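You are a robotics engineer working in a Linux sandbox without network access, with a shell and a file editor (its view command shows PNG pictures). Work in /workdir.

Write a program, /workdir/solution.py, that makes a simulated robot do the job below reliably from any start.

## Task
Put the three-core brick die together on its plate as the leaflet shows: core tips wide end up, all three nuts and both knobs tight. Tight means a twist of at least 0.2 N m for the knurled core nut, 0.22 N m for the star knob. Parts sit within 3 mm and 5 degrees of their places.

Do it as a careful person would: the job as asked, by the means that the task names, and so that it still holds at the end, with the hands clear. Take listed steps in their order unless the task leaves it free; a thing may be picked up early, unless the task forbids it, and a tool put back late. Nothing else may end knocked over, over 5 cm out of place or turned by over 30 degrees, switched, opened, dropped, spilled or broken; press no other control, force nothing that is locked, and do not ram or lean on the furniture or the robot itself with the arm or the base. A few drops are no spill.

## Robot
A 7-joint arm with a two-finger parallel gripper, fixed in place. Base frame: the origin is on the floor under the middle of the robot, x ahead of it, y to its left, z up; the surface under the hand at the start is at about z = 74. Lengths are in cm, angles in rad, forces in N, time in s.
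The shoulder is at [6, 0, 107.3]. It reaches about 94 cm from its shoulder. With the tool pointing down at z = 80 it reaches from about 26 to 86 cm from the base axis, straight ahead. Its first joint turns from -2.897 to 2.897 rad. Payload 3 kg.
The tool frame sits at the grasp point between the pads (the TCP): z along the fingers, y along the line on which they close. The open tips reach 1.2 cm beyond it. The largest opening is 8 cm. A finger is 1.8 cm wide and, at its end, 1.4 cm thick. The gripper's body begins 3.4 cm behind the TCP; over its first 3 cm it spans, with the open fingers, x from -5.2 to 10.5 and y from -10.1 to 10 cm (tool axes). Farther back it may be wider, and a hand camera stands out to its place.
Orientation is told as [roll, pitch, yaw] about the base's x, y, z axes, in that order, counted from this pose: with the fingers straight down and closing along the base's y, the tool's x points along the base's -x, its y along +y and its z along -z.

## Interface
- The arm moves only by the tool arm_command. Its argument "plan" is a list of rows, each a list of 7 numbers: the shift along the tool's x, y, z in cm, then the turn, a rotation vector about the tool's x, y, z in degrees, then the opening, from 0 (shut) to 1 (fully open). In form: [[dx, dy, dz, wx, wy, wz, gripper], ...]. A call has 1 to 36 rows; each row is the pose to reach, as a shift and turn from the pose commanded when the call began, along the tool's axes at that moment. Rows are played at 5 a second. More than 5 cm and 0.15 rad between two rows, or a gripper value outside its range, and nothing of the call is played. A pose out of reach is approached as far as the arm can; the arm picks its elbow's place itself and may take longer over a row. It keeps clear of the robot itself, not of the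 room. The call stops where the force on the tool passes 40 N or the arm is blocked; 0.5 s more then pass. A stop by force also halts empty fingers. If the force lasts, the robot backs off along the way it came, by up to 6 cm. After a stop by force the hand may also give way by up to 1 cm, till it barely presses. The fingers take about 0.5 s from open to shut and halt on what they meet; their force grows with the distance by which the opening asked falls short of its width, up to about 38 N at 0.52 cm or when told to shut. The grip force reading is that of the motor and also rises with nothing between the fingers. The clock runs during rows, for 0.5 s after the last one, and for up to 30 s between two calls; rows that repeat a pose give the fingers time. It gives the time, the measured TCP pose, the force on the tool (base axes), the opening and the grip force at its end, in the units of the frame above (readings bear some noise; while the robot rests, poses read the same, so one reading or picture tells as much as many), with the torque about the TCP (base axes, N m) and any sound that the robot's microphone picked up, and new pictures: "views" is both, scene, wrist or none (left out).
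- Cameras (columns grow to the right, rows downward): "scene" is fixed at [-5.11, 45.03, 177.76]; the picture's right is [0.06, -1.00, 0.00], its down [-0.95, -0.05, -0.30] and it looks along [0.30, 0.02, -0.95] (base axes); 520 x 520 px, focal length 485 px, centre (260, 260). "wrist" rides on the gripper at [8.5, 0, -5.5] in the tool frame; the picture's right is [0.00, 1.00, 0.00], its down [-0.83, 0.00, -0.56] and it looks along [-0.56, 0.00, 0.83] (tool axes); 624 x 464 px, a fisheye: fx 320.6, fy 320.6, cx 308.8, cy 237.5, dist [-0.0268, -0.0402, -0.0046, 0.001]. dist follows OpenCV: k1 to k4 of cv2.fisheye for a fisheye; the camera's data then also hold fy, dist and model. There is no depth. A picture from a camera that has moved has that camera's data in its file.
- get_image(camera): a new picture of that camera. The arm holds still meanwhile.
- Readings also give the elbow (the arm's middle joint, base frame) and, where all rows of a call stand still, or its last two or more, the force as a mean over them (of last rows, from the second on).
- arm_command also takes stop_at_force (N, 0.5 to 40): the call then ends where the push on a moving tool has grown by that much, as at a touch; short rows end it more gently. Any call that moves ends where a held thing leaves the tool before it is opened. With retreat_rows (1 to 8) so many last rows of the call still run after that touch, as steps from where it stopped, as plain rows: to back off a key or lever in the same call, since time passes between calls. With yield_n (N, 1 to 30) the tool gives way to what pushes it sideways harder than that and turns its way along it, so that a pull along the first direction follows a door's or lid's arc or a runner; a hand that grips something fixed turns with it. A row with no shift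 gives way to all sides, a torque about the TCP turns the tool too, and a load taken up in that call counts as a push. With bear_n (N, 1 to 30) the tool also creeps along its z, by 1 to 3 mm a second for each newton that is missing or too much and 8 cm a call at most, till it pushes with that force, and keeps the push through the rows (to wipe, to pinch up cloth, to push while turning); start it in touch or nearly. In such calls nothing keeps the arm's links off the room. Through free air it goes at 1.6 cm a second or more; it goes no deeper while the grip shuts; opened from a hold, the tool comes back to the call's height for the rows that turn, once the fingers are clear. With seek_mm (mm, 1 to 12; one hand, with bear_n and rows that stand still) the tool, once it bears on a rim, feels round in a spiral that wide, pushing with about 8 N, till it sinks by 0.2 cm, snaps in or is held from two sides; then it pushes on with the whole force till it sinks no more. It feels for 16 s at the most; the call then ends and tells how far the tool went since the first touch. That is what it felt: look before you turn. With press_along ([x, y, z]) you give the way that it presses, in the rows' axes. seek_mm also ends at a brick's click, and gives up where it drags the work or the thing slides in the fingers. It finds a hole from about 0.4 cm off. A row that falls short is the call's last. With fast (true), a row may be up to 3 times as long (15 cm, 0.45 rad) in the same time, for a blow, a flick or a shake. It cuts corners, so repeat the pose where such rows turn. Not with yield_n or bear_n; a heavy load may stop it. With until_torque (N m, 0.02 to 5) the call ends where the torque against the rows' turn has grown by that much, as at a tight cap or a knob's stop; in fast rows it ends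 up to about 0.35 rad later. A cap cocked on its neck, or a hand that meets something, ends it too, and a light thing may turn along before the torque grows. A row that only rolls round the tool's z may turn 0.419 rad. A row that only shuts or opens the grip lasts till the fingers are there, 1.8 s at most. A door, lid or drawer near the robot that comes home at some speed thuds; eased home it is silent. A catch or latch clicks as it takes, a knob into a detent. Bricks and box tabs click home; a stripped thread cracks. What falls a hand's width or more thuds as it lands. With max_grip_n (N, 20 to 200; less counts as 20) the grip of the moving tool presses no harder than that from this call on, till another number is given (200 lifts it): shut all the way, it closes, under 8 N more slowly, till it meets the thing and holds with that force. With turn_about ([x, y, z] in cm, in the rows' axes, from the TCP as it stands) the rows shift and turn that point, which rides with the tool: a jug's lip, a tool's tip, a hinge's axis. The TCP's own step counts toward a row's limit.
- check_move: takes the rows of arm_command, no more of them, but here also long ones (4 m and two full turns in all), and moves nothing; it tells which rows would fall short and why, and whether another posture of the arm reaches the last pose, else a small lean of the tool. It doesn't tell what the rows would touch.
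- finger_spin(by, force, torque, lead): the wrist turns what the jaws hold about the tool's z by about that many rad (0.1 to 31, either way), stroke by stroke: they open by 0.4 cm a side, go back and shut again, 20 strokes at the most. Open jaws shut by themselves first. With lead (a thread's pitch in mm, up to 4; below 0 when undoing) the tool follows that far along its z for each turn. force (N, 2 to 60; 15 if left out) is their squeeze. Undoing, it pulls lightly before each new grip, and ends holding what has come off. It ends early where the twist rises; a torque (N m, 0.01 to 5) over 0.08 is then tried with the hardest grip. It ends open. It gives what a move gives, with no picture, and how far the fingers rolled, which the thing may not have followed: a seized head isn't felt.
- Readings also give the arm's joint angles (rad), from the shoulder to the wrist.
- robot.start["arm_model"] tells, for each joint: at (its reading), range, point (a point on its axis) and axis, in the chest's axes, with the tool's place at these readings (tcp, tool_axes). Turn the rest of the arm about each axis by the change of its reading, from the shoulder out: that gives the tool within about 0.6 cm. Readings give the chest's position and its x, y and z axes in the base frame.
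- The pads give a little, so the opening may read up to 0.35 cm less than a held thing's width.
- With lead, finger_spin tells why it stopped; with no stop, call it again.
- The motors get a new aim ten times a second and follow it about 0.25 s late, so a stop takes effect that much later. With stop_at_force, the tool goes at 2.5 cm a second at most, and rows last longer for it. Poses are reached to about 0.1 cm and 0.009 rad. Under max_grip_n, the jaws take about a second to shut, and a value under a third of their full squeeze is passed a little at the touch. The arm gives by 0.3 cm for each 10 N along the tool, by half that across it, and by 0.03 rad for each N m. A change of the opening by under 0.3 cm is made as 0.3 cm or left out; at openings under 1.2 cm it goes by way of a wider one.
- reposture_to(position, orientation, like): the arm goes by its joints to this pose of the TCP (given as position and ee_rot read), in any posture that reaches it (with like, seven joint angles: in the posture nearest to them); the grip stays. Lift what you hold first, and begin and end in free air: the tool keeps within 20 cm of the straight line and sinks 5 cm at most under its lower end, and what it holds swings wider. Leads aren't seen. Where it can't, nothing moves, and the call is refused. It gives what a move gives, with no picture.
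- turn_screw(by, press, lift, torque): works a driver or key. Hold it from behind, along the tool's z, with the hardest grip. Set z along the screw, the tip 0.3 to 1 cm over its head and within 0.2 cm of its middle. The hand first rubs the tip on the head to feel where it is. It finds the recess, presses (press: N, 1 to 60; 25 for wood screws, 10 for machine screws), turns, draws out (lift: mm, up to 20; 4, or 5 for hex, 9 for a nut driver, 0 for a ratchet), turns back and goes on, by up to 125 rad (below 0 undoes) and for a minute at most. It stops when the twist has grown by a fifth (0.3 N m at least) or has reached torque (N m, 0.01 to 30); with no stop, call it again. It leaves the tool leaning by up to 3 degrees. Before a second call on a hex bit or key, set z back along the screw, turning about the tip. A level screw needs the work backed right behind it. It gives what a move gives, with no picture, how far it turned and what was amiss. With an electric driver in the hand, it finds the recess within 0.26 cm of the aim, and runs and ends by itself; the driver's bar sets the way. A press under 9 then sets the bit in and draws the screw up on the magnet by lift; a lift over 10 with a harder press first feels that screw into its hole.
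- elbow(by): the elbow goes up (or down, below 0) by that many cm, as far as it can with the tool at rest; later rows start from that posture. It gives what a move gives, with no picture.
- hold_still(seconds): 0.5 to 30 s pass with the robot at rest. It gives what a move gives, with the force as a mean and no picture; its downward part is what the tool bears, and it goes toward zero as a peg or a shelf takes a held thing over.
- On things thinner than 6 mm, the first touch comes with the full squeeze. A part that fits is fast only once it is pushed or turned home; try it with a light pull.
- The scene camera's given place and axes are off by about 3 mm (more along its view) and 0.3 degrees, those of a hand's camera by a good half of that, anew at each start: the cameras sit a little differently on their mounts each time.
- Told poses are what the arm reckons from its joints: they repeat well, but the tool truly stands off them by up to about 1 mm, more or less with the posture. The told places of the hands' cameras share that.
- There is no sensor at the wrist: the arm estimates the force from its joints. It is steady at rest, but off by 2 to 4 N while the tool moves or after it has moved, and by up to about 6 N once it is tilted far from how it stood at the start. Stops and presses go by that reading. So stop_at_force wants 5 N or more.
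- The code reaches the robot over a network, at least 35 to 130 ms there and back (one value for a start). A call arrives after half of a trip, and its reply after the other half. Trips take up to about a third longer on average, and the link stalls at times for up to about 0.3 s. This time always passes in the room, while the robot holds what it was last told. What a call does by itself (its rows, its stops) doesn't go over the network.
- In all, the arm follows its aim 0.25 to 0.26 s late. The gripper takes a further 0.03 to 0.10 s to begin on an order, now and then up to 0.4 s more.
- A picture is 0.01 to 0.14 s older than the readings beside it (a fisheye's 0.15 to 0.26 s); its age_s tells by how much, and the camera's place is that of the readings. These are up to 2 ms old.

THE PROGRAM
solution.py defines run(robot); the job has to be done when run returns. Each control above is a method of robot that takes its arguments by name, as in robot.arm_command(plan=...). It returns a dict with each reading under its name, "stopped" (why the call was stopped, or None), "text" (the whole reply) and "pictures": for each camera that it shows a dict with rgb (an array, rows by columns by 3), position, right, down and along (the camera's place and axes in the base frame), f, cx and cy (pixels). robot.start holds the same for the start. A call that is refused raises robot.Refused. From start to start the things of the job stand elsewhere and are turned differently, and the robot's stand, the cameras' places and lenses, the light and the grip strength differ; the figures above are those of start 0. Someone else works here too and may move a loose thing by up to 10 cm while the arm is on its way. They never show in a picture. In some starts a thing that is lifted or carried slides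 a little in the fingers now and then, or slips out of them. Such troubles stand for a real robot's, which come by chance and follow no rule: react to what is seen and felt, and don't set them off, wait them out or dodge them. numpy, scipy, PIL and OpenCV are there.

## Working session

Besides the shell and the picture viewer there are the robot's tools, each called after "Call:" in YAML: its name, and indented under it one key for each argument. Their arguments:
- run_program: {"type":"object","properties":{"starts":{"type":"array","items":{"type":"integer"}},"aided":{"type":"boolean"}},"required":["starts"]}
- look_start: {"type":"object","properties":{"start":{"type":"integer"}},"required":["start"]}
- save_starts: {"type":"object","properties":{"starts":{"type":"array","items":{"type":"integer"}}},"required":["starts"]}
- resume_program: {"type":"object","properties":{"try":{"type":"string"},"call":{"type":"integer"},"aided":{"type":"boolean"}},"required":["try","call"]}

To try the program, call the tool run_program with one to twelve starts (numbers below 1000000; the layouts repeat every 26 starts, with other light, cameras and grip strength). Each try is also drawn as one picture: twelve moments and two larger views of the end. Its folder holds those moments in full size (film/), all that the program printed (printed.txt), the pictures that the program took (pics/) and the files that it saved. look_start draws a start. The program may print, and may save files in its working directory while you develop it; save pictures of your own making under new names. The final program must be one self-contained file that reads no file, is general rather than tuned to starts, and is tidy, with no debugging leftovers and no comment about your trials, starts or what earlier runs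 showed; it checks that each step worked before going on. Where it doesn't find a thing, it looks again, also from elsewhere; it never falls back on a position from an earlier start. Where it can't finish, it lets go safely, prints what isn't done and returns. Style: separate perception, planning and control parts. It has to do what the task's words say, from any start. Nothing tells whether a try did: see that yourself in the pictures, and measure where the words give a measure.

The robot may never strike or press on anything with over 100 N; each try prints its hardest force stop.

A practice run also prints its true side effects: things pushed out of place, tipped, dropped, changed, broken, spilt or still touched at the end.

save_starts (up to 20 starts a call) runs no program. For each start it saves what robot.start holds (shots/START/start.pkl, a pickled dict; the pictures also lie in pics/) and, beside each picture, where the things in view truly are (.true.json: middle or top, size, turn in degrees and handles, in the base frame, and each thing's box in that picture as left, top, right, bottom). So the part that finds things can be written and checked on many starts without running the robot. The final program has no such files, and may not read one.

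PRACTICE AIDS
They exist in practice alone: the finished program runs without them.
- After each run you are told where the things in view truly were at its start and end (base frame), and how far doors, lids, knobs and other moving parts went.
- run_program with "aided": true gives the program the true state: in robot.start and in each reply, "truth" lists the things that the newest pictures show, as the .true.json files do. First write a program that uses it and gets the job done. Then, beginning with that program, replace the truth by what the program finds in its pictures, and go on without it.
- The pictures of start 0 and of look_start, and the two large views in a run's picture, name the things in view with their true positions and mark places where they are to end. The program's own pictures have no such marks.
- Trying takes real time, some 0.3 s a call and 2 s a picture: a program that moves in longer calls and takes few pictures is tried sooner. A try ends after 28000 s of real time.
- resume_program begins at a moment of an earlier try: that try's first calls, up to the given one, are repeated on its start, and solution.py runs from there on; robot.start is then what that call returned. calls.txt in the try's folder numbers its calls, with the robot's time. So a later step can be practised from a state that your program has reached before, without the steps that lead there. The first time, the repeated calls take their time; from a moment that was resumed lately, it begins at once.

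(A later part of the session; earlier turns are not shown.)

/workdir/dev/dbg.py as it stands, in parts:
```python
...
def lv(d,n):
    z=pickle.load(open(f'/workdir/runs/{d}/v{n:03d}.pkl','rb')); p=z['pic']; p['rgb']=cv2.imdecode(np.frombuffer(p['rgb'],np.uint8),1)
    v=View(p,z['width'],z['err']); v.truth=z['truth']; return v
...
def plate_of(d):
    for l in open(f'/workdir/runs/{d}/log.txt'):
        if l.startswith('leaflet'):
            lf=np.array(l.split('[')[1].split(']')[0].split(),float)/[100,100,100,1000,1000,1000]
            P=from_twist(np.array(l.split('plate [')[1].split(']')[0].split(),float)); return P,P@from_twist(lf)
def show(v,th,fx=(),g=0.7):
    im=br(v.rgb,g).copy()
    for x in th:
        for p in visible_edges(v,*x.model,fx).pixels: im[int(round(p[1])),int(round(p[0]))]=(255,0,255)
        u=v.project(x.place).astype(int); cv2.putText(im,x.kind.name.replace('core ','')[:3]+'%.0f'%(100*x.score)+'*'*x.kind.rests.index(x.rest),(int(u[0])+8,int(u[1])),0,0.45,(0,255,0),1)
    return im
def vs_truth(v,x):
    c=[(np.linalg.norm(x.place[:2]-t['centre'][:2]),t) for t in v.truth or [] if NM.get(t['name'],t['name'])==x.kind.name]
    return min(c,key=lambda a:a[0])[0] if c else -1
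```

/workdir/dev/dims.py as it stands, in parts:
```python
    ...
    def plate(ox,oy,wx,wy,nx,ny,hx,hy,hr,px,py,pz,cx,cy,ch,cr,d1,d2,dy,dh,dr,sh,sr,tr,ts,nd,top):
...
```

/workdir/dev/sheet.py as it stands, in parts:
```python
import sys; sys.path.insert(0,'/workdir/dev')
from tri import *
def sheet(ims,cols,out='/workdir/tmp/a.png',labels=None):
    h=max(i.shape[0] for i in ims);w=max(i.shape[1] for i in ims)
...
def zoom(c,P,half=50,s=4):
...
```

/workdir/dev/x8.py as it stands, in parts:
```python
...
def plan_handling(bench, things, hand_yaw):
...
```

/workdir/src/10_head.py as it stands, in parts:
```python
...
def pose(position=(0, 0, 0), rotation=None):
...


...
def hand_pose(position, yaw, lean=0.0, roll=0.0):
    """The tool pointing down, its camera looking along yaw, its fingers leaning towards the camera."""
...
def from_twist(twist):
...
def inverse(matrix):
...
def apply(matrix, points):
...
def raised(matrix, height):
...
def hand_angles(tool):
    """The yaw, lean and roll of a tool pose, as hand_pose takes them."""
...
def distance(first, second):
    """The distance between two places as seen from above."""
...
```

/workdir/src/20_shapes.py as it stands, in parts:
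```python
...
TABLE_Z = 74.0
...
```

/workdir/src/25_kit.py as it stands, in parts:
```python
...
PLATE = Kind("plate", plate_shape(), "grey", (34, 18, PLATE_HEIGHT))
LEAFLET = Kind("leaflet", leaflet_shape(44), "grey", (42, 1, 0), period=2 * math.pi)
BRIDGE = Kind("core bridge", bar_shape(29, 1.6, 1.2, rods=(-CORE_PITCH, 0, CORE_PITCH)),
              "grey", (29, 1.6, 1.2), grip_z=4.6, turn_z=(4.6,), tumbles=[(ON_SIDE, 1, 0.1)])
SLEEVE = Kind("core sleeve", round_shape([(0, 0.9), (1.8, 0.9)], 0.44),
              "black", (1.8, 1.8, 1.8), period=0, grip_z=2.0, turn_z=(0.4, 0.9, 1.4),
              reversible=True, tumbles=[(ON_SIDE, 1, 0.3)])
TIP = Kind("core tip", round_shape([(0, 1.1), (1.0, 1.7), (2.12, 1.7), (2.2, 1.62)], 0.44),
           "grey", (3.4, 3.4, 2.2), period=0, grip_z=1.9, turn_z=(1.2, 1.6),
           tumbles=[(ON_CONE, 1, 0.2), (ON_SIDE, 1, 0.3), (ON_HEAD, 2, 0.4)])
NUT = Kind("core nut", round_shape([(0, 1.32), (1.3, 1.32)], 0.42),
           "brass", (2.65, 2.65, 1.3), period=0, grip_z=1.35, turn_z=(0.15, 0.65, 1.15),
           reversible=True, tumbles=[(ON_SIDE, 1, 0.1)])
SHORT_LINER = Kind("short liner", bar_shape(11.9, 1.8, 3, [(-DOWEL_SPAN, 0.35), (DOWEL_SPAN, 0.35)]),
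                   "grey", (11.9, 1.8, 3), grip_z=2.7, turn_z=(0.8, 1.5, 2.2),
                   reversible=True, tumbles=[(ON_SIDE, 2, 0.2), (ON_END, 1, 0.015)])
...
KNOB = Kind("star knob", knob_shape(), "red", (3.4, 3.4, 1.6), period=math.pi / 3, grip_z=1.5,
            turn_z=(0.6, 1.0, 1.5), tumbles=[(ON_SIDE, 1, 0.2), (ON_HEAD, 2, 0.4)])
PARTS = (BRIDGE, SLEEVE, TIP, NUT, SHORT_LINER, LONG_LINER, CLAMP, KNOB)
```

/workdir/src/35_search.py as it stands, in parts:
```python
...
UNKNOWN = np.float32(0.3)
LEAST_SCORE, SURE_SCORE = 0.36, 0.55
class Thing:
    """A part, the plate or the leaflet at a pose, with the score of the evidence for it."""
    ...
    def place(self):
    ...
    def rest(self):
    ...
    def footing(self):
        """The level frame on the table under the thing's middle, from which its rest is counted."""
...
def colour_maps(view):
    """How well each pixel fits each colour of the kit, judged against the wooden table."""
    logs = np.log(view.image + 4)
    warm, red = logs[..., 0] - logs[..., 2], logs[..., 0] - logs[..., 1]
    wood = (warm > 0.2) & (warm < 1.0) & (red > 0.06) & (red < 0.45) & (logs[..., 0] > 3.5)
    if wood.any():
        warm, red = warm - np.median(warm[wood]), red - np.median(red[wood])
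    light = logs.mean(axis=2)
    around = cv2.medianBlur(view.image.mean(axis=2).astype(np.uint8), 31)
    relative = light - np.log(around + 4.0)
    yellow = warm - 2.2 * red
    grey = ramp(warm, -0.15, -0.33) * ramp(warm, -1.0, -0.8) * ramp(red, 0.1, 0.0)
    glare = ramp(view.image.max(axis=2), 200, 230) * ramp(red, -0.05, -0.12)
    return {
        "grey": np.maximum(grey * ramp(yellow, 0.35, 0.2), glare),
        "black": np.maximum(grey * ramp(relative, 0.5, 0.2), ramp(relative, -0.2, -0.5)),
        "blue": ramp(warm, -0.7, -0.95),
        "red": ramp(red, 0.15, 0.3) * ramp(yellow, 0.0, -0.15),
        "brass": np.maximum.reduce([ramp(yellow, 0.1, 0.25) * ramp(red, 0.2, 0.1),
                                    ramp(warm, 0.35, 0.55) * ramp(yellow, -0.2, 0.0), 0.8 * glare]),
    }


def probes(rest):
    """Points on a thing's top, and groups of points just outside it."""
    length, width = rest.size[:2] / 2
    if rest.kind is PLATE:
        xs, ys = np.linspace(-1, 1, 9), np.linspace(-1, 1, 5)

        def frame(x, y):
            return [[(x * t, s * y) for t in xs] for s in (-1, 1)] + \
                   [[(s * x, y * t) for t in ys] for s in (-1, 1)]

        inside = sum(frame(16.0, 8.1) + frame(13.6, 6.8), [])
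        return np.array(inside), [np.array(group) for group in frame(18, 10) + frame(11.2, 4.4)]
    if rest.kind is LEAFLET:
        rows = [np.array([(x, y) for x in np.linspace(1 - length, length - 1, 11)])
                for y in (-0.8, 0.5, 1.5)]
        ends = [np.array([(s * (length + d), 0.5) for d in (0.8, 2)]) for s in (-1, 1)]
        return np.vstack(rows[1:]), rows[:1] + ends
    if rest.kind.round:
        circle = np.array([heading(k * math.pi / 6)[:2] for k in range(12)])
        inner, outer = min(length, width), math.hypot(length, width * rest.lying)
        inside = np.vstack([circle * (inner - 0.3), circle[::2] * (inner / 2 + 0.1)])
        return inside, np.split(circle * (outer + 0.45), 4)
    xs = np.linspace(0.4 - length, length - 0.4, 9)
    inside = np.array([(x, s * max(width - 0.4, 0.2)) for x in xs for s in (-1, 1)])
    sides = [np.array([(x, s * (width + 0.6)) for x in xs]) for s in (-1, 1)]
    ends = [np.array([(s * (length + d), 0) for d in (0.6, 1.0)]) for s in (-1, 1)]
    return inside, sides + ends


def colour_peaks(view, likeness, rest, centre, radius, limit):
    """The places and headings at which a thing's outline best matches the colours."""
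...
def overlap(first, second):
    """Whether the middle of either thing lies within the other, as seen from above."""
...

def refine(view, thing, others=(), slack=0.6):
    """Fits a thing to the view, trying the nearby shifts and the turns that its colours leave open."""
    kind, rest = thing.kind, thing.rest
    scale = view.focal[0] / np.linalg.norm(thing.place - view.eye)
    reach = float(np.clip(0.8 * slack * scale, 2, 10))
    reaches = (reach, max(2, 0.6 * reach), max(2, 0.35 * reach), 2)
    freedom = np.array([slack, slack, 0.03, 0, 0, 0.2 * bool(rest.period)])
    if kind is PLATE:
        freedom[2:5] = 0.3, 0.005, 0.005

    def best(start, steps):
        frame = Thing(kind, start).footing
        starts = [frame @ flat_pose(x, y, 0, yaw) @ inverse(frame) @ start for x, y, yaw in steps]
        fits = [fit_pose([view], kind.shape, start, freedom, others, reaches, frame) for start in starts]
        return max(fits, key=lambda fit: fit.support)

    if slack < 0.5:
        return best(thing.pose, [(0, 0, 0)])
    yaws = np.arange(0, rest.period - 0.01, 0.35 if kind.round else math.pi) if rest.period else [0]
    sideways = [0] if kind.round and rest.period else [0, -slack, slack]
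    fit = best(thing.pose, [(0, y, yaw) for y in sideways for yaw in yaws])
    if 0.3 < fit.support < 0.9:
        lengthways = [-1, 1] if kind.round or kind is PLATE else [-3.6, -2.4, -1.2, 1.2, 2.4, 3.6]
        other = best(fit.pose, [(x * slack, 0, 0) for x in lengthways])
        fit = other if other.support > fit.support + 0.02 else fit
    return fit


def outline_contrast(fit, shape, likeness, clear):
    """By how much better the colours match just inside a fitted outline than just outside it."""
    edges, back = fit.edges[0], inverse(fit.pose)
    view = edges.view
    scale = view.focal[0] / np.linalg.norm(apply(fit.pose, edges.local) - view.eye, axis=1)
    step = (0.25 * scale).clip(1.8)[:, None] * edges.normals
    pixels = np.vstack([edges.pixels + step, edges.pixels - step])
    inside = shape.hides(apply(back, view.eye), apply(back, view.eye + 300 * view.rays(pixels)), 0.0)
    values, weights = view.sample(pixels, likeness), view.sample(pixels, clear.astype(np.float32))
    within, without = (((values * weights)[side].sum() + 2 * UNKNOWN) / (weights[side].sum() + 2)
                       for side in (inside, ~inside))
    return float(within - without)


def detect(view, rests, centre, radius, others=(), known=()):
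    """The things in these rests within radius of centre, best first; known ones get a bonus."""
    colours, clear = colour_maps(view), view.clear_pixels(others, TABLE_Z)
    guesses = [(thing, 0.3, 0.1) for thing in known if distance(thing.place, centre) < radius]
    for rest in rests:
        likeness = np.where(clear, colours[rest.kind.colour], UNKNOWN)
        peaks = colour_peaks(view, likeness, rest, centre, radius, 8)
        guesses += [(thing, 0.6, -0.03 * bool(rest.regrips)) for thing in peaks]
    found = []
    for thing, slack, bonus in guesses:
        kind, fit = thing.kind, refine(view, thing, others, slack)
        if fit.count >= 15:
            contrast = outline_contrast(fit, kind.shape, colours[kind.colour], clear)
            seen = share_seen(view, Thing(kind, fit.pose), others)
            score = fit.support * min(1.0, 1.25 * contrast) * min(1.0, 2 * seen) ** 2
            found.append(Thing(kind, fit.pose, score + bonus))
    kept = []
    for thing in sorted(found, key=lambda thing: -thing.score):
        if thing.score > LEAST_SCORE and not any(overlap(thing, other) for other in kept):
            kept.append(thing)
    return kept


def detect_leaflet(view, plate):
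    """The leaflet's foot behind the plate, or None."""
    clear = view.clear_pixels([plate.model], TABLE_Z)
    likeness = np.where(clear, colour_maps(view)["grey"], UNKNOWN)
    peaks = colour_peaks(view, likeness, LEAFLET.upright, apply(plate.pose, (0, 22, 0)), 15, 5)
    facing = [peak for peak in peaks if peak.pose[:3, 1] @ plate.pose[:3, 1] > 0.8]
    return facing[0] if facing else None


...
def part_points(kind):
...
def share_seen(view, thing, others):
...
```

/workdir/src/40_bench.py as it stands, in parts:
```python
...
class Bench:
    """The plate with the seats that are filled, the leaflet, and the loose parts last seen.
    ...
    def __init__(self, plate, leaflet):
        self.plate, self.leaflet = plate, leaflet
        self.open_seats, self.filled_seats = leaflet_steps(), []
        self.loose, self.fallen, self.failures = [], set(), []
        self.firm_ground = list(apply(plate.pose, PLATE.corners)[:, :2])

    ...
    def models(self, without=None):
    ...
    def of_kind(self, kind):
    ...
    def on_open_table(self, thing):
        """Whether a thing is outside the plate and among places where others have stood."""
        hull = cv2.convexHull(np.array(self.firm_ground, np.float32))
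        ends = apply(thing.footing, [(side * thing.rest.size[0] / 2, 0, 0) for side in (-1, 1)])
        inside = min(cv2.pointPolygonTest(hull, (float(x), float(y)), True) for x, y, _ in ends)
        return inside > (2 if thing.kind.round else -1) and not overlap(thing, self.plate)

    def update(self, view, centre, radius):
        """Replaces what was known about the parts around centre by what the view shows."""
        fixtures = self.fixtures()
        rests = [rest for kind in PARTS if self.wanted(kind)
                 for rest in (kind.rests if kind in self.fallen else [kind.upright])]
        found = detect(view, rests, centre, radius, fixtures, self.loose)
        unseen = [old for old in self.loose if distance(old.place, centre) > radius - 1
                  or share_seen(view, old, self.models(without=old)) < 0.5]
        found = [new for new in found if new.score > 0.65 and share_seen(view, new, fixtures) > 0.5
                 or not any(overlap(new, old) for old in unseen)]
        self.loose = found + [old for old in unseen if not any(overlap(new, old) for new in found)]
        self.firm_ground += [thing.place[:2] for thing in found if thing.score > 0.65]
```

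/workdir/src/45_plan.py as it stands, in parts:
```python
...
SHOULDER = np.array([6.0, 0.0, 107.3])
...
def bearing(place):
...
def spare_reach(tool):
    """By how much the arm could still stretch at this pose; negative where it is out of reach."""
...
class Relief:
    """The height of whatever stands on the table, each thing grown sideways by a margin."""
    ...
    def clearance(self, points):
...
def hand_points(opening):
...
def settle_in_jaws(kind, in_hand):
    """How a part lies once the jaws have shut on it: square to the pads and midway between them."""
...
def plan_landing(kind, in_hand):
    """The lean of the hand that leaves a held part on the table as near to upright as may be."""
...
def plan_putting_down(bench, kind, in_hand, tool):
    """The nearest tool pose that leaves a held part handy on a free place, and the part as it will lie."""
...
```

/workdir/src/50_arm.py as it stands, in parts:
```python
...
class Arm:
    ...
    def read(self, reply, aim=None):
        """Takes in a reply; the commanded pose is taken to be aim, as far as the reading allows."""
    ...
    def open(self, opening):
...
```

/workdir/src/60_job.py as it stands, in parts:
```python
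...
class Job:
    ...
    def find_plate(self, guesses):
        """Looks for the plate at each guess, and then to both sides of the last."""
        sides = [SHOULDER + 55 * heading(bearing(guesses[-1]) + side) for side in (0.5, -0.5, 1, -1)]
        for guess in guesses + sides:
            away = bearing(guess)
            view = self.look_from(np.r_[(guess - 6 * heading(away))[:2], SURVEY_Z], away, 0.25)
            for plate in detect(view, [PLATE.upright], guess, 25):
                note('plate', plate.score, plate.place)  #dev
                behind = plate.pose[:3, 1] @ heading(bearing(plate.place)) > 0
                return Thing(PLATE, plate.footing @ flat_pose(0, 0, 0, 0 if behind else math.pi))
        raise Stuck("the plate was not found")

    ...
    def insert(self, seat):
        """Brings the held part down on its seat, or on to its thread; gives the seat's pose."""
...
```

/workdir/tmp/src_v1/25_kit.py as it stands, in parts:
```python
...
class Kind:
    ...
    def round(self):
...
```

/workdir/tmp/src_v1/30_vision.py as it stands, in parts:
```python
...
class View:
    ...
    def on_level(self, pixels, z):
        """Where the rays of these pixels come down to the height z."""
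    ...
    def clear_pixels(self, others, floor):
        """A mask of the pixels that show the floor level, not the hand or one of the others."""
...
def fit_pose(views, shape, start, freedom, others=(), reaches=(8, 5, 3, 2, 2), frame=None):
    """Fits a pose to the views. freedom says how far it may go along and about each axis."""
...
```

Call:
run_program:
  starts: [10,12,13,14]
  aided: true

```text
start 10: the program ran to its end; ended at 960 s after 241 calls; force stops 0; side effects: die knob1 is still touched; picture: runs/014_start10/film.png
truly, at the start (base frame, cm): core bridge middle [36.5, 35.0, 77.1], turned -41.0 degrees; core sleeve middle [72.7, 20.9, 74.9], turned 139.0 degrees; core tip middle [59.4, 14.4, 75.1], turned 50.0 degrees; core sleeve middle [69.4, 32.2, 74.9], turned 65.0 degrees; core tip middle [66.3, 23.8, 75.1], turned -35.0 degrees; core sleeve middle [46.2, 17.1, 74.9], turned -149.0 degrees; core tip middle [63.9, 30.0, 75.1], turned -172.0 degrees; short liner middle [15.0, 62.1, 75.5], turned 135.0 degrees; short liner middle [2.9, 55.8, 75.5], turned 136.0 degrees; short liner middle [25.0, 70.3, 75.5], turned -47.0 degrees; short liner middle [36.0, 75.0, 75.5], turned 64.0 degrees; long liner middle [12.2, 55.9, 75.5], turned -33.0 degrees; clamp bar middle [27.2, 28.4, 74.5], turned -42.0 degrees; long liner middle [15.9, 69.0, 75.5], turned 125.0 degrees; clamp bar middle [32.4, 30.8, 74.5], turned -46.0 degrees; knurled core nut middle [54.9, 9.1, 74.6], turned 84.0 degrees
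truly, at the end (base frame, cm): core bridge middle [57.7, 18.0, 74.8], turned -110.0 degrees; core sleeve middle [68.1, 14.9, 74.9], turned -140.0 degrees; core tip middle [59.4, 14.4, 75.1], turned 50.0 degrees; core sleeve middle [69.4, 32.2, 74.9], turned 65.0 degrees; core sleeve middle [66.1, 20.2, 74.9], turned 78.0 degrees; core tip middle [63.9, 30.0, 75.1], turned -172.0 degrees; short liner middle [15.0, 62.1, 75.5], turned 135.0 degrees; short liner middle [43.5, 26.4, 75.5], turned -62.0 degrees; short liner middle [36.0, 75.0, 75.5], turned 64.0 degrees; long liner middle [73.2, 18.2, 75.5], turned -171.0 degrees; clamp bar middle [27.2, 28.4, 74.5], turned -42.0 degrees; long liner middle [21.8, 69.0, 75.5], turned 8.0 degrees; clamp bar middle [32.4, 30.8, 74.5], turned -46.0 degrees; knurled core nut middle [54.9, 9.1, 74.6], turned 84.0 degrees; knurled core nut middle [85.4, 21.9, 74.6], turned -8.0 degrees; knurled core nut middle [74.2, 21.9, 74.6], turned 145.0 degrees
   slipped at 97.1 [56.26 18.06 88.23] plate frame [ 27.02 -11.05  14.24]
   slipped at 190.5 [66.87 15.95 88.26] plate frame [35.99 -5.01 14.27]
   slipped at 284.8 [16.08 45.87 92.11] plate frame [-21.03 -19.97  18.12]
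   slipped at 384.7 [49.92 20.26 88.29] plate frame [ 20.99 -14.    14.3 ]
   slipped at 537.5 [45.69 20.24 88.98] plate frame [ 18.02 -17.02  14.99]
   slipped at 760.8 [73.24 18.06 87.51] plate frame [38.98  0.99 13.51]
   slipped at 904.6 [24.59 62.82 91.92] plate frame [-27.06  -1.98  17.93]
The die is assembled, with its nuts and knobs tight.

start 12: the program ran to its end; ended at 1844 s after 411 calls; force stops 0; side effects: die end0 is still touched; picture: runs/014_start12/film.png
truly, at the start (base frame, cm): core bridge middle [39.7, -16.2, 77.1], turned -134.0 degrees; core sleeve middle [21.6, -35.8, 74.9], turned 98.0 degrees; core tip middle [22.4, -42.2, 75.1], turned 112.0 degrees; core sleeve middle [11.2, -46.4, 74.9], turned -21.0 degrees; core tip middle [35.1, -48.8, 75.1], turned -142.0 degrees; core sleeve middle [35.6, -58.8, 74.9], turned -20.0 degrees; core tip middle [27.4, -66.4, 75.1], turned 28.0 degrees; short liner middle [65.2, 0.8, 75.5], turned -153.0 degrees; short liner middle [78.1, -15.9, 75.5], turned 131.0 degrees; short liner middle [49.4, 8.5, 75.5], turned -116.0 degrees; short liner middle [67.6, -13.8, 75.5], turned -31.0 degrees; long liner middle [54.3, 4.7, 75.5], turned -129.0 degrees; clamp bar middle [28.8, -16.2, 74.5], turned -133.0 degrees; long liner middle [57.6, 1.2, 75.5], turned -134.0 degrees; clamp bar middle [35.4, -15.0, 74.5], turned -135.0 degrees; knurled core nut middle [28.0, -52.6, 74.6], turned 160.0 degrees
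truly, at the end (base frame, cm): core bridge middle [30.9, -47.8, 74.8], turned 141.0 degrees; core tip middle [21.6, -42.9, 75.1], turned 106.0 degrees; core sleeve middle [13.2, -53.2, 74.9], turned -47.0 degrees; core tip middle [34.3, -50.6, 75.1], turned -137.0 degrees; core sleeve middle [35.6, -58.8, 74.9], turned -20.0 degrees; core tip middle [25.5, -53.1, 75.7], turned 152.0 degrees; short liner middle [65.2, 0.8, 75.5], turned -153.0 degrees; short liner middle [18.4, -60.5, 75.5], turned 146.0 degrees; short liner middle [49.4, 8.5, 75.5], turned -116.0 degrees; short liner middle [67.6, -13.8, 75.5], turned -31.0 degrees; long liner middle [25.4, -35.4, 82.8], turned 139.0 degrees; clamp bar middle [28.8, -16.2, 74.5], turned -133.0 degrees; long liner middle [57.6, 1.2, 75.5], turned -134.0 degrees; clamp bar middle [35.4, -15.0, 74.5], turned -135.0 degrees; knurled core nut middle [28.4, -52.6, 74.6], turned 161.0 degrees; knurled core nut middle [20.5, -50.0, 74.6], turned 21.0 degrees
   slipped at 141.2 [ 30.18 -47.09  87.09] plate frame [26.93  0.97 13.09]
   slipped at 1046.2 [ 28.06 -40.83  87.14] plate frame [24.01 -4.96 13.14]
   slipped at 1198.3 [ 21.63 -51.44  89.69] plate frame [36.06 -2.   15.69]
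   slipped at 1590.9 [ 15.31 -45.    87.69] plate frame [ 35.97 -11.02  13.69]
   slipped at 1686.8 [ 17.39 -59.83  86.77] plate frame [44.98  0.94 12.77]
   slipped at 1787.2 [ 23.81 -36.6   88.49] plate frame [ 24.02 -10.95  14.49]
The die is assembled, with its nuts and knobs tight.

start 13: the program ran to its end; ended at 3097 s after 648 calls; force stops 2, the hardest at 52 N; side effects: die end1 on the floor; picture: runs/014_start13/film.png
truly, at the start (base frame, cm): core bridge middle [25.5, 38.5, 77.1], turned -44.0 degrees; core sleeve middle [67.8, 26.4, 74.9], turned 3.0 degrees; core tip middle [39.2, 24.2, 75.1], turned -25.0 degrees; core sleeve middle [45.2, 22.1, 74.9], turned 21.0 degrees; core tip middle [54.1, 41.1, 75.1], turned -70.0 degrees; core sleeve middle [63.8, 19.1, 74.9], turned 14.0 degrees; core tip middle [49.4, 30.3, 75.1], turned 58.0 degrees; short liner middle [6.4, 68.0, 75.5], turned -36.0 degrees; short liner middle [17.3, 79.9, 75.5], turned -15.0 degrees; short liner middle [11.5, 74.8, 75.5], turned -38.0 degrees; short liner middle [46.6, 55.8, 75.5], turned 112.0 degrees; long liner middle [-0.6, 57.3, 75.5], turned -44.0 degrees; clamp bar middle [3.2, 46.4, 74.5], turned 130.0 degrees; long liner middle [-0.4, 68.4, 75.5], turned -44.0 degrees; clamp bar middle [19.6, 38.5, 74.5], turned -45.0 degrees; knurled core nut middle [40.8, 11.1, 74.6], turned 101.0 degrees
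truly, at the end (base frame, cm): core bridge middle [55.0, 30.7, 74.8], turned -127.0 degrees; core sleeve middle [67.8, 26.4, 74.9], turned 3.0 degrees; core tip middle [39.9, 29.8, 75.1], turned 17.0 degrees; core sleeve middle [43.8, 22.9, 74.9], turned 15.0 degrees; core tip middle [54.8, 41.0, 75.1], turned -69.0 degrees; core sleeve middle [48.9, 18.7, 74.9], turned -85.0 degrees; core tip middle [33.2, 23.2, 75.1], turned -123.0 degrees; short liner middle [8.4, 68.2, 75.5], turned -38.0 degrees; short liner middle [17.3, 79.9, 75.5], turned -15.0 degrees; short liner middle [14.2, 39.2, 76.0], turned -27.0 degrees; short liner middle [46.6, 55.8, 75.5], turned 112.0 degrees; long liner middle [1.5, 61.5, 75.5], turned -86.0 degrees; clamp bar middle [3.0, 46.2, 74.5], turned 129.0 degrees; long liner middle [21.8, 23.3, 0.9], turned -148.0 degrees; clamp bar middle [19.6, 38.5, 74.5], turned -45.0 degrees; knurled core nut middle [42.2, 15.7, 74.6], turned 142.0 degrees
   slipped at 88.5 [52.79 31.49 87.29] plate frame [30.03  0.94 13.29]
   slipped at 2671.7 [42.22 29.45 87.59] plate frame [24.01 -7.99 13.59]
   slipped at 2795.0 [44.26 14.63 87.76] plate frame [ 35.95 -17.01  13.76]
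   slipped at 2883.7 [14.69 40.11 89.36] plate frame [ -2.97 -19.96  15.36]
   slipped at 2973.9 [14.67 40.1  89.35] plate frame [ -2.98 -19.98  15.35]
The die is assembled, with its nuts and knobs tight.

start 14: the program ran to its end; ended at 1298 s after 293 calls; force stops 1, the hardest at 53 N; side effects: none; picture: runs/014_start14/film.png
truly, at the start (base frame, cm): core bridge middle [46.6, 19.2, 77.1], turned -88.0 degrees; core sleeve middle [58.5, -12.5, 74.9], turned 68.0 degrees; core tip middle [59.8, -0.5, 75.1], turned -100.0 degrees; core sleeve middle [35.8, -11.5, 74.9], turned 99.0 degrees; core tip middle [67.5, -3.7, 75.1], turned -58.0 degrees; core sleeve middle [40.5, -21.0, 74.9], turned 22.0 degrees; core tip middle [74.3, -8.7, 75.1], turned -36.0 degrees; short liner middle [57.9, 60.7, 75.5], turned -174.0 degrees; short liner middle [74.1, 50.2, 75.5], turned 45.0 degrees; short liner middle [64.9, 47.6, 75.5], turned -95.0 degrees; short liner middle [55.6, 43.9, 75.5], turned 28.0 degrees; long liner middle [44.2, 46.3, 75.5], turned -107.0 degrees; clamp bar middle [35.8, 15.8, 74.5], turned -83.0 degrees; long liner middle [35.5, 55.1, 75.5], turned -90.0 degrees; clamp bar middle [41.7, 18.8, 74.5], turned -89.0 degrees; knurled core nut middle [36.7, -16.6, 74.6], turned -20.0 degrees
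truly, at the end (base frame, cm): core bridge middle [50.8, -6.7, 75.7], turned -145.0 degrees; core sleeve middle [58.8, -10.3, 74.9], turned 63.0 degrees; core tip middle [59.8, -0.5, 75.1], turned -100.0 degrees; core sleeve middle [37.9, -5.5, 74.9], turned -164.0 degrees; core tip middle [47.3, -15.1, 75.1], turned -82.0 degrees; core sleeve middle [41.4, 20.3, 75.9], turned -155.0 degrees; core tip middle [74.3, -8.7, 75.1], turned -36.0 degrees; short liner middle [57.9, 60.7, 75.5], turned -174.0 degrees; short liner middle [74.1, 50.2, 75.5], turned 45.0 degrees; short liner middle [64.9, 47.6, 75.5], turned -95.0 degrees; short liner middle [62.8, -14.9, 75.5], turned 71.0 degrees; long liner middle [41.1, 43.9, 75.5], turned 31.0 degrees; clamp bar middle [35.8, 15.8, 74.5], turned -83.0 degrees; long liner middle [35.4, 55.2, 75.5], turned -90.0 degrees; clamp bar middle [41.7, 18.8, 74.5], turned -89.0 degrees; knurled core nut middle [39.2, -14.1, 75.3], turned -123.0 degrees
   slipped at 79.0 [50.62 -6.98 87.75] plate frame [27.   -8.07 13.76]
   slipped at 440.4 [41.67 19.98 86.99] plate frame [  0.02 -16.96  13.  ]
   slipped at 527.9 [ 50.7  -15.99  89.15] plate frame [36.01 -8.   15.16]
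   slipped at 649.3 [41.6  19.98 87.05] plate frame [  0.02 -17.03  13.06]
the arm did not get to its goal
   slipped at 886.8 [ 62.75 -15.93  86.81] plate frame [35.98  4.05 12.82]
   slipped at 977.2 [44.6  50.04 86.72] plate frame [-30.03 -13.97  12.73]
The die is assembled, with its nuts and knobs tight.
```

```bash
cd /workdir; dev/lg.sh 014_start10 014_start12 014_start13 014_start14 | sed 's/\( S\)\{4,\}/ SS../g; s/ {drop} !dropped for the test SLIP/ DROP/' | cut -c1-330; sed -n '/^core bridge/,/^core sleeve/p' runs/014_start10/log.txt | grep -v "survey" | cut -c1-200 | sed -n '6,30p'
```

```text
== 014_start10
 SS..
bridge t64: DROP SS.. !STUCK no core bridge was found that can be gripped
sleeve t155: DROP MOVED ASIDE0 ASIDE0
tip t245: DROP ASIDE0 ASIDE0
nut t348: DROP G(rest1,1) ASIDE0 SLID(0.67>0.82 [-8 -1 1 0 29 0]) ASIDE0 ASIDE0 ASIDE0
shortL t486: DROP G(rest1,2) ASIDE2 SLID(0.40>0.65 [-8 -0 2 1 -7 1]) ASIDE2 G(rest2,1) ASIDE0 SLID(0.59>0.81 [-1 -0 14 2 55 -0]) ASIDE0 ASIDE0 ASIDE0
longL t710: DROP ASIDE0 ASIDE0
star knob t828: DROP G(rest2,2) !STUCK there is no free place for the star knob
== 014_start12
 SS..
bridge t104: DROP MOVED S MOVED S MOVED S MOVED S MOVED S MOVED SS.. MOVED S MOVED !the core bridge was not where it had been seen S MOVED S MOVED S MOVED S MOVED S MOVED S MOVED S MOVED S MOVED !the core bridge was not where it had been seen S MOVED S MOVED S MOVED S MOVED S MOVED S MOVED S MOVED S MOVED !the core bridge was no
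sleeve t1016: DROP G(rest1,2) MOVED !the fingers did not get down to the core sleeve !the core sleeve is not between the fingers ASIDE0 ASIDE0
tip t1131: !the fingers did not get down to the core tip !the fingers did not get down to the core tip DROP G(rest2,2) S G(rest1,1) MOVED G(rest2,2) S G(rest1,1) MOVED S S G(rest2,2) S G(rest1,1) MOVED S S G(rest2,2) S G(rest2,2) !the core tip was not where it had been seen S G(rest2,2) G(rest2,2) !the core tip is not between th
nut t1548: DROP ASIDE0 ASIDE0
shortL t1639: DROP ASIDE0 ASIDE0
longL t1739: DROP G(rest1,3) !STUCK there is no free place for the long liner
== 014_start13
 S S S
bridge t54: DROP SS.. G(rest1,1) MOVED S S G(rest1,1) MOVED SS.. G(rest1,1) MOVED S G(rest1,1) MOVED SS.. G(rest1,1) MOVED SS.. G(rest1,1) MOVED S G(rest1,1) MOVED SS.. G(rest1,1) MOVED !the core bridge was not where it had been seen S G(rest1,1) MOVED SS.. G(rest1,1) MOVED S G(rest1,1) MOVED S S G(rest1,1) MOVED S S G(rest1,1) 
sleeve t2580: F40 !the arm did not get to its goal ASIDE0 ASIDE0
tip t2621: !the core tip is not between the fingers DROP G(rest1,1) ASIDE0 ASIDE0 ASIDE0 ASIDE0
nut t2765: DROP ASIDE0 ASIDE0
shortL t2843: DROP ASIDE0 ASIDE0
longL t2939: DROP ASIDE0 ASIDE0
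star knob t3036: F40 !the arm did not get to its goal ASIDE0 ASIDE0
== 014_start14
 S S
bridge t46: DROP SS.. !STUCK no core bridge was found that can be gripped
sleeve t396: DROP ASIDE0 ASIDE0
tip t495: DROP ASIDE0 ASIDE0
nut t593: DROP SS.. ASIDE0 ASIDE0
shortL t832: DROP ASIDE0 ASIDE0
longL t940: DROP G(rest1,2) ASIDE2 SLID(0.25>0.92 [-16 1 -4 2 -8 1]) ASIDE2 G(rest2,1) ASIDE0 ASIDE0 ASIDE0 SLID(0.40>0.54 [-3 3 17 0 6 -3]) ASIDE0
star knob t1134: !the fingers did not get down to the star knob !the fingers did not get down to the star knob F40 !the arm did not get to its goal ASIDE0 SLID(0.62>0.78 [-17 2 7 0 5 3]) ASIDE0
      at part 0.73 0.74 [1 1 3 -0 -0 -0]
      width 0.78 0.8
   X drop
SETBACK dropped for the test
   slipped at 97.1 [56.26 18.06 88.23] plate frame [ 27.02 -11.05  14.24]
      (v013)
      (v014)
      (v015)
      (v016)
      (v017)
      (v018)
SETBACK STUCK no core bridge was found that can be gripped
core sleeve [ t 155.8
```

```bash
cd /workdir; cat >> dev/dbg.py <<'E'
import re
def after(d,text,k=0,nth=0):
    L=open(f'/workdir/runs/{d}/log.txt').read(); i=-1
    for _ in range(nth+1): i=L.index(text,i+1)
    return int(re.findall(r'\(v(\d+)\)',L[i:])[k]) if k>=0 else int(re.findall(r'\(v(\d+)\)',L[:i])[k])
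def look(cases,R0=16,cols=3):
    ims=[]
    for d,n,kinds in cases:
        v=lv(d,n); P,L=plate_of(d); fx=[(PLATE.shape,P),(LEAFLET.shape,L)]
        c=v.on_level(v.centre,TABLE_Z); R=27 if v.eye[2]>100 else R0
        th=detect(v,[k.upright for k in PARTS]+[r for k in kinds for r in k.rests[1:]],c,R,fx)
        print(d,n,[(x.kind.name[-6:],x.kind.rests.index(x.rest),round(float(x.score),2),round(float(vs_truth(v,x)),2)) for x in th if x.kind in kinds])
        ims.append(show(v,th,fx))
    sheet(ims,cols)
E
python - <<'E'
import sys; sys.path.insert(0,'/workdir/dev')
from dbg import *
look([(d,after(d,'slipped'),[BRIDGE]) for d in ('014_start10','014_start12','014_start13','014_start14')]+[('014_start12',after('014_start12','slipped',0,2),[TIP]),('014_start14',after('014_start14','slipped',0,3),[NUT])],20)
E
```

```text
014_start10 13 [('bridge', 1, 0.48, 2.46)]
014_start12 17 [('bridge', 0, 0.66, 0.31)]
014_start13 12 [('bridge', 0, 0.38, 2.05)]
014_start14 11 [('bridge', 1, 0.51, 2.33)]
014_start12 122 [('re tip', 0, 0.85, 0.1), ('re tip', 2, 0.75, 0.04), ('re tip', 1, 0.65, 0.2)]
014_start14 55 [('re nut', 1, 0.75, 27.59)]
```

View /workdir/tmp/a.png

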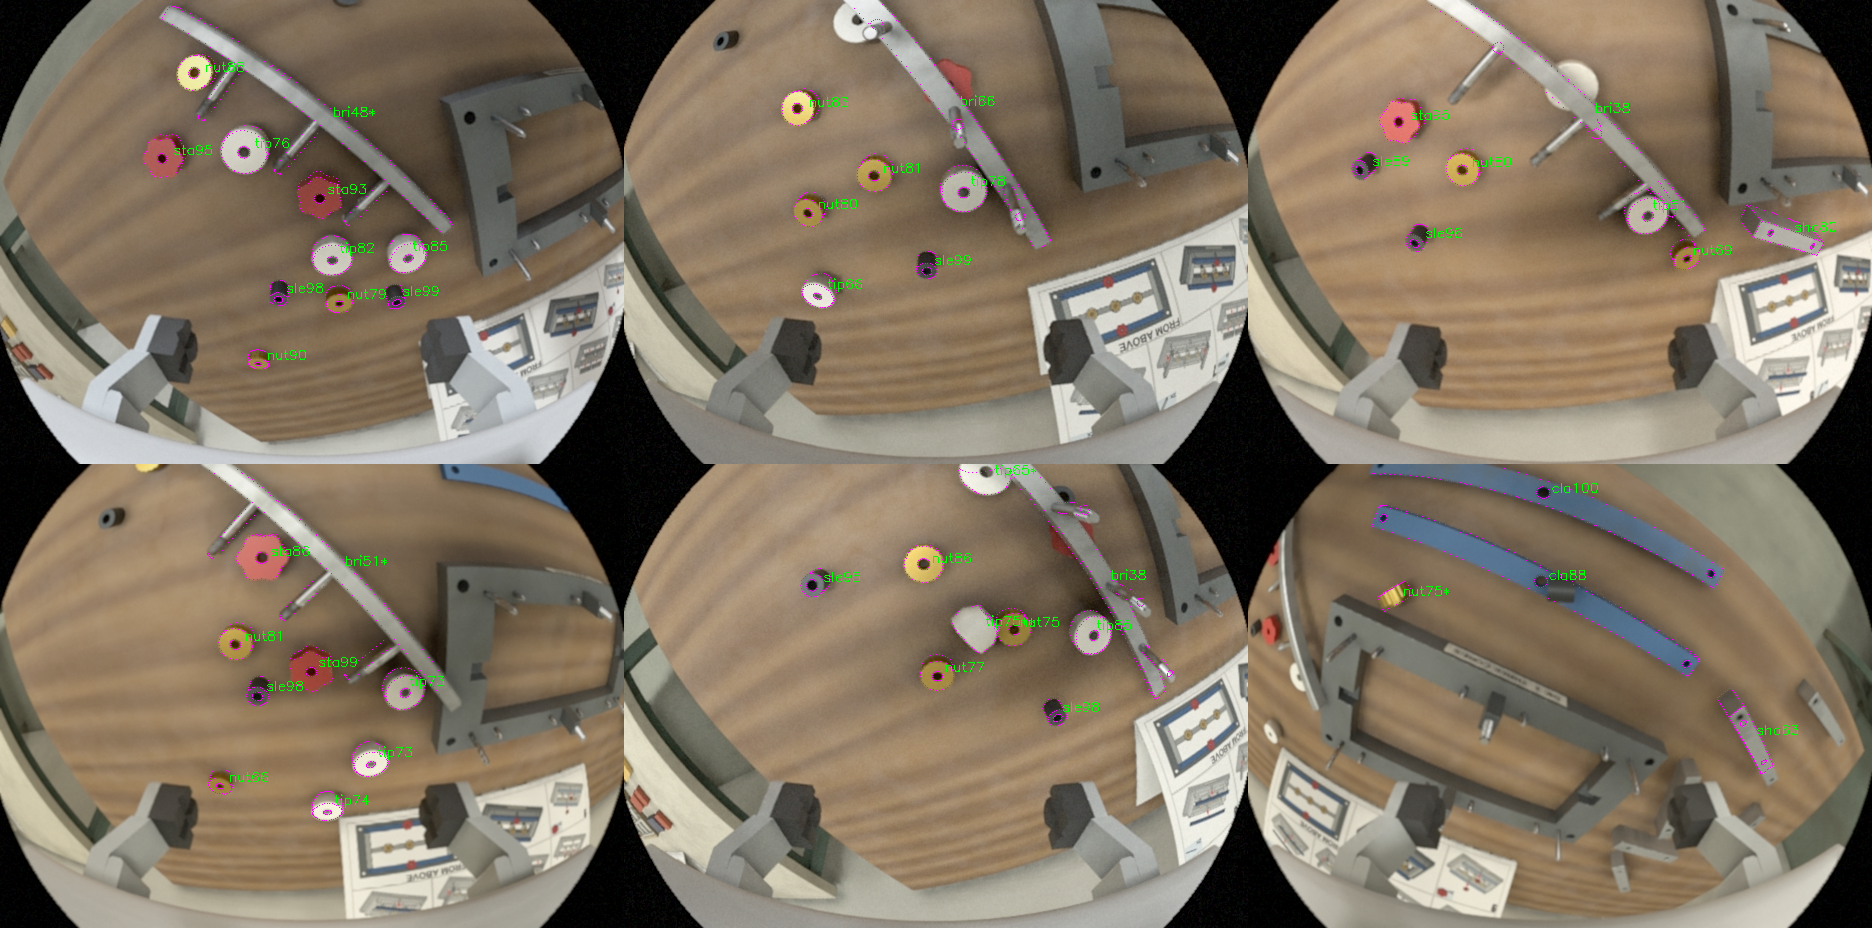

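```bash
cd /workdir; tail -12 runs/014_start10/log.txt | cut -c1-170; cat >> dev/dbg.py <<'E'
def bench_of(d,upto,fallen=()):
    P,L=plate_of(d); b=Bench(Thing(PLATE,P),Thing(LEAFLET,L)); b.fallen=set(fallen)
    for n in upto:
        v=lv(d,n); b.update(v,v.on_level(v.centre,TABLE_Z),27 if v.eye[2]>100 else 16)
    return b
E
python - <<'E'
import sys,time; sys.path.insert(0,'/workdir/dev')
from dbg import *
d='014_start10'; n=after(d,'STUCK there is no',-1)
b=bench_of(d,[7,8,9,n-2,n-1],[KNOB]); th=[t for t in b.of_kind(KNOB) if t.rest is not KNOB.upright][0]
g=plan_handling(b,[th],0); print(hand_angles(g.tool),g.regrips); b.loose.remove(th)
for dz in (0,0.05,-0.05):
    ih=settle_in_jaws(KNOB,inverse(g.tool)@raised(th.pose,dz)); l=plan_landing(KNOB,ih); print(l)
    t=time.time(); r=plan_putting_down(b,KNOB,ih,g.tool); print(r and (r[1].place,KNOB.rests.index(r[1].rest)),time.time()-t)
E
```

```text
      width 3.37 3.4
   X drop
SETBACK dropped for the test
   slipped at 904.6 [24.59 62.82 91.92] plate frame [-27.06  -1.98  17.93]
      (v062)
   Grip [22.11 63.75 74.8 ] rest 2 r 66 turn -0.00 [-0.5  0. ] open 5.6 regrips 2 cost 14.0
      (v063)
      seen (0.78, 2, array([-0.,  0., -0.]))
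      (v064)
      at part 0.64 0.62 [-2 1 -2 0 0 -4]
      width 3.29 3.4
SETBACK STUCK there is no free place for the star knob
[ 1.585 -0.5    0.   ] 2
Landing(lean=np.float64(0.96), height=np.float64(1.9525094160827545), regrips=np.int64(1), cost=np.float64(1.8463706106382212))
None 1.9439918994903564
Landing(lean=np.float64(0.96), height=np.float64(1.9469809270917533), regrips=np.int64(1), cost=np.float64(1.8463706106382212))
None 1.8811140060424805
Landing(lean=np.float64(0.96), height=np.float64(1.9580379050737557), regrips=np.int64(1), cost=np.float64(1.8463706106382212))
None 1.8670096397399902
```

```bash
cd /workdir; python - <<'E'
import sys,time; sys.path.insert(0,'/workdir/dev')
from dbg import *
d='014_start10'; n=after(d,'STUCK there is no',-1)
b=bench_of(d,[7,8,9,n-2,n-1],[KNOB]); th=[t for t in b.of_kind(KNOB) if t.rest is not KNOB.upright][0]
g=plan_handling(b,[th],0); b.loose.remove(th)
ih=settle_in_jaws(KNOB,inverse(g.tool)@th.pose); l=plan_landing(KNOB,ih)
import collections; c=collections.Counter(); relief=Relief(b.models(),1.4); hand,part=hand_points(5.4),apply(ih,part_points(KNOB))
for x,y,t in product(range(-20,80,2),range(-20,90,2),(0,1.5,-1.2,2.8)):
    p=np.array([x,y,74+l.height])
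    if not 32<distance(p,SHOULDER)<77: continue
    put=hand_pose(p,bearing(p)+t,l.lean); ti=Thing(KNOB,put@ih); tg=Thing(KNOB,ti.footing@ti.rest.pose)
    c[(bool(b.on_open_table(tg)),relief.clearance(apply(put,part))>-.05,relief.clearance(apply(put,hand))>0,bool(spare_reach(put)>1.5))]+=1
print(c); print(apply(put,hand)[:,2].min(), apply(put,part)[:,2].min())
E
```

```text
Counter({(False, True, True, True): 1291, (False, True, True, False): 985, (False, False, False, True): 803, (False, False, False, False): 674, (True, False, False, True): 566, (False, True, False, True): 535, (False, True, False, False): 531, (True, False, False, False): 341, (True, True, False, True): 162, (True, True, False, False): 113, (False, False, True, False): 10, (False, False, True, True): 6, (True, True, True, False): 3})
74.19163404141351 74.0
```

```bash
cd /workdir; python - <<'E'
s=open('src/35_search.py').read()
s=s.replace('''    return {
        "grey":''','''    return {
        "wood": (np.abs(warm) < 0.17) & (np.abs(red) < 0.08) & wood,
        "grey":''')
s=s.replace('''def probes(rest):''','''def table_outline(view):
    """Points round the largest stretch of bare table that the view shows near the camera."""
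    wood = cv2.medianBlur(colour_maps(view)["wood"].astype(np.uint8), 7)
    contours, _ = cv2.findContours(cv2.erode(wood, np.ones((7, 7))), cv2.RETR_EXTERNAL, cv2.CHAIN_APPROX_NONE)
    if not contours:
        return []
    points = view.on_level(max(contours, key=cv2.contourArea)[::5, 0], TABLE_Z)
    return [point[:2] for point in points if distance(point, view.eye) < view.eye[2] - TABLE_Z]


def probes(rest):''')
a=s.index('def refine('); b=s.index('def outline_contrast')
s=s[:a]+'''def best_fit(view, thing, moves, freedom, others, reaches):
    """The best of the fits that begin at the thing moved by each twist, in a level frame at its middle."""
    frame = pose(thing.place, thing.footing[:3, :3])
    fits = [fit_pose([view], thing.kind.shape, frame @ from_twist(move) @ inverse(frame) @ thing.pose,
                     np.array(freedom), others, reaches, frame @ from_twist(move)) for move in moves]
    return max(fits, key=lambda fit: fit.support)


def refine(view, thing, others, slack):
    """Fits a thing that lies on the table, trying the shifts and turns that its colours leave open."""
    kind, rest = thing.kind, thing.rest
    scale = view.focal[0] / np.linalg.norm(thing.place - view.eye)
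    reach = float(np.clip(0.8 * slack * scale, 2, 10))
    reaches = (reach, max(2, 0.6 * reach), max(2, 0.35 * reach), 2)
    freedom = [slack, slack, *((0.3, 0.005, 0.005) if kind is PLATE else (0.03, 0, 0)), 0.2 * bool(rest.period)]
    if slack < 0.5:
        return best_fit(view, thing, [np.zeros(6)], freedom, others, reaches)
    yaws = np.arange(0, rest.period - 0.01, 0.35 if kind.round else math.pi) if rest.period else [0]
    sideways = [0] if kind.round and rest.period else [0, -slack, slack]
    fit = best_fit(view, thing, [(0, y, 0, 0, 0, yaw) for y in sideways for yaw in yaws], freedom, others, reaches)
    if 0.3 < fit.support < 0.9:
        lengthways = [-1, 1] if kind.round or kind is PLATE else [-3.6, -2.4, -1.2, 1.2, 2.4, 3.6]
        moves = [(x * slack, 0, 0, 0, 0, 0) for x in lengthways]
        other = best_fit(view, Thing(kind, fit.pose), moves, freedom, others, reaches)
        fit = other if other.support > fit.support + 0.02 else fit
    return fit


def refine_propped(view, fit, kind, others):
    """Fits anew a part that may lie on or against other things, raised and tilted."""
    freedom, reaches = (0.6, 0.6, 0.6, 0.2, 0.2 if kind.round else 0.08, 0.2), (12, 8, 5, 3, 2, 2)
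    thing = Thing(kind, fit.pose)
    sight = apply(inverse(thing.footing), view.eye)
    tilts = [(0, 0), (0.4, 0), (-0.4, 0)] + ([(0, 0.4), (0, -0.4)] if kind.round else [])
    moves = [(*(sight * lift / sight[2]), *tilt, 0) for lift in (0.3, 1.1, 2.2, 3.0) for tilt in tilts]
    if not kind.round:
        moves += [(*(sight * lift / sight[2]), 0, side * 2 * lift / kind.size[0], 0)
                  for lift in (0.6, 1.1, 1.6) for side in (-1, 1)]
    propped = best_fit(view, thing, moves, freedom, others, reaches)
    moves = [(x, 0, 0, 0, 0, 0) for x in ((0,) if kind.round else (0, -1, 1, -2, 2))]
    propped = best_fit(view, Thing(kind, propped.pose), moves, freedom, others, reaches[1:])
    lowest = apply(propped.pose, kind.corners)[:, 2].min() - TABLE_Z
    return propped if -0.25 < lowest < 3.5 and propped.support > max(0.55, fit.support + 0.12) else fit


'''+s[b:]
a=s.index('def detect('); b=s.index('def detect_leaflet')
s=s[:a]+'''def detect(view, kinds, centre, radius, others=(), known=(), fallen=()):
    """The things of these kinds within radius of centre, best first; known ones get a bonus.

    Things of the kinds in fallen may lie in any way, all others stand upright on the table.
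    """
    colours, clear = colour_maps(view), view.clear_pixels(others, TABLE_Z)
    guesses = [(thing, 0.3, 0.1) for thing in known if distance(thing.place, centre) < radius]
    for kind in kinds:
        likeness = np.where(clear, colours[kind.colour], UNKNOWN)
        for rest in kind.rests if kind in fallen else [kind.upright]:
            peaks = colour_peaks(view, likeness, rest, centre, radius, 8)
            guesses += [(thing, 0.6, -0.03 * bool(rest.regrips)) for thing in peaks]

    def scored(kind, fit, bonus):
        if fit.count < 15:
            return Thing(kind, fit.pose)
        contrast = outline_contrast(fit, kind.shape, colours[kind.colour], clear)
        seen = share_seen(view, Thing(kind, fit.pose), others)
        return Thing(kind, fit.pose, fit.support * min(1.0, 1.25 * contrast) * min(1.0, 2 * seen) ** 2 + bonus)

    fits = [(thing.kind, refine(view, thing, others, slack), bonus) for thing, slack, bonus in guesses]
    found = [scored(*fit) for fit in fits]
    clear_cut = [thing for thing in found if thing.score > 0.72]
    for thing, (kind, fit, bonus) in zip(list(found), fits):
        if kind in fallen and thing.score > 0.15 and not any(overlap(thing, other) for other in clear_cut):
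            found.append(scored(kind, refine_propped(view, fit, kind, others), bonus - 0.05))
    kept = []
    for thing in sorted(found, key=lambda thing: -thing.score):
        if thing.score > LEAST_SCORE and not any(overlap(thing, other) for other in kept):
            kept.append(thing)
    return kept


'''+s[b:]
open('src/35_search.py','w').write(s)
s=open('src/40_bench.py').read()
a=s.index('        rests = [rest for kind'); b=s.index('        unseen = ')
s=s[:a]+"        found = detect(view, list(filter(self.wanted, PARTS)), centre, radius, fixtures, self.loose, self.fallen)\n"+s[b:]
s=s.replace("        self.firm_ground += [thing.place[:2] for thing in found if thing.score > 0.65]\n","        self.table = cv2.convexHull(np.array([*self.table, *table_outline(view)], np.float32))[:, 0]\n")
s=s.replace("self.firm_ground = list(apply(plate.pose, PLATE.corners)[:, :2])","self.table = apply(plate.pose, PLATE.corners)[:, :2]")
a=s.index('        """Whether a thing is outside'); b=s.index('    def update')
s=s[:a]+'''        """Whether a thing is outside the plate and well inside the table's edge."""
        ends = apply(thing.footing, [(side * thing.rest.size[0] / 2, 0, 0) for side in (-1, 1)])
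        inside = min(cv2.pointPolygonTest(self.table, (float(x), float(y)), True) for x, y, _ in ends)
        return inside > (6 if thing.kind.round else 2) and not overlap(thing, self.plate)

'''+s[b:]
open('src/40_bench.py','w').write(s)
s=open('src/60_job.py').read()
s=s.replace("[PLATE.upright]","[PLATE]")
open('src/60_job.py','w').write(s)
s=open('dev/dbg.py').read()
s=s.replace("th=detect(v,[k.upright for k in PARTS]+[r for k in kinds for r in k.rests[1:]],c,R,fx)","t0=time.time(); th=detect(v,PARTS,c,R,fx,(),kinds)").replace("import re\n","import re,time\n").replace("print(d,n,[(x.kind.name[-6:],x.kind.rests.index(x.rest),round(float(x.score),2),","print(d,n,'%.0fs'%(time.time()-t0),[(x.kind.name[-6:],x.kind.rests.index(x.rest),round(float(x.score),2),round(float(x.place[2]),1),")
open('dev/dbg.py','w').write(s)
E
python - <<'E'
import sys; sys.path.insert(0,'/workdir/dev')
from dbg import *
look([(d,after(d,'slipped'),[BRIDGE]) for d in ('014_start10','014_start12','014_start13','014_start14')]+[('014_start13',after('014_start13','slipped',0,3),[SHORT_LINER]),('014_start14',after('014_start14','slipped',0,1),[SLEEVE])],20)
for d in ('014_start10','014_start12','014_start13','014_start14','013_start0','013_start3','013_start6','013_start7','012_start1','012_start2','012_start4','012_start5'):
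    P,L=plate_of(d); pts=[]
    for n in range(7,40): pts+=table_outline(lv(d,n)) if os.path.exists(f'runs/{d}/v{n:03d}.pkl') else []
    q=apply(inverse(P),np.c_[pts,np.zeros(len(pts))]); r=cv2.minAreaRect(q[:,:2].astype(np.float32)); print(d,q.min(0)[:2].round(),q.max(0)[:2].round(),np.round(sorted(r[1])),round(r[2]))
E
```

```text
014_start10 13 6s [('bridge', 1, 0.48, 74.8, 2.46)]
014_start12 17 5s [('bridge', 0, 0.75, 75.5, 0.63)]
014_start13 12 6s [('bridge', 0, 0.38, 74.6, 2.05)]
014_start14 11 6s [('bridge', 1, 0.52, 74.8, 2.33)]
014_start13 256 7s [(' liner', 0, 0.76, 76.4, 0.09)]
014_start14 42 5s []
014_start10 [-57. -28.] [59. 33.] [ 60. 116.] 1
014_start12 [-65. -28.] [65. 41.] [ 68. 129.] 90
014_start13 [-64. -28.] [65. 33.] [ 61. 129.] 90
014_start14 [-65. -28.] [65. 40.] [ 68. 129.] 90
013_start0 [-56. -28.] [56. 23.] [ 50. 113.] 90
013_start3 [-64. -27.] [65. 36.] [ 64. 129.] 90
013_start6 [-64. -28.] [65. 31.] [ 59. 129.] 0
013_start7 [-57. -28.] [57. 31.] [ 58. 114.] 90
012_start1 [-56. -29.] [65. 16.] [ 45. 121.] 90
012_start2 [-64. -28.] [65. 39.] [ 66. 129.] 0
012_start4 [-64. -28.] [65. 32.] [ 60. 129.] 0
012_start5 [-57. -27.] [57. 15.] [ 42. 114.] 90
```

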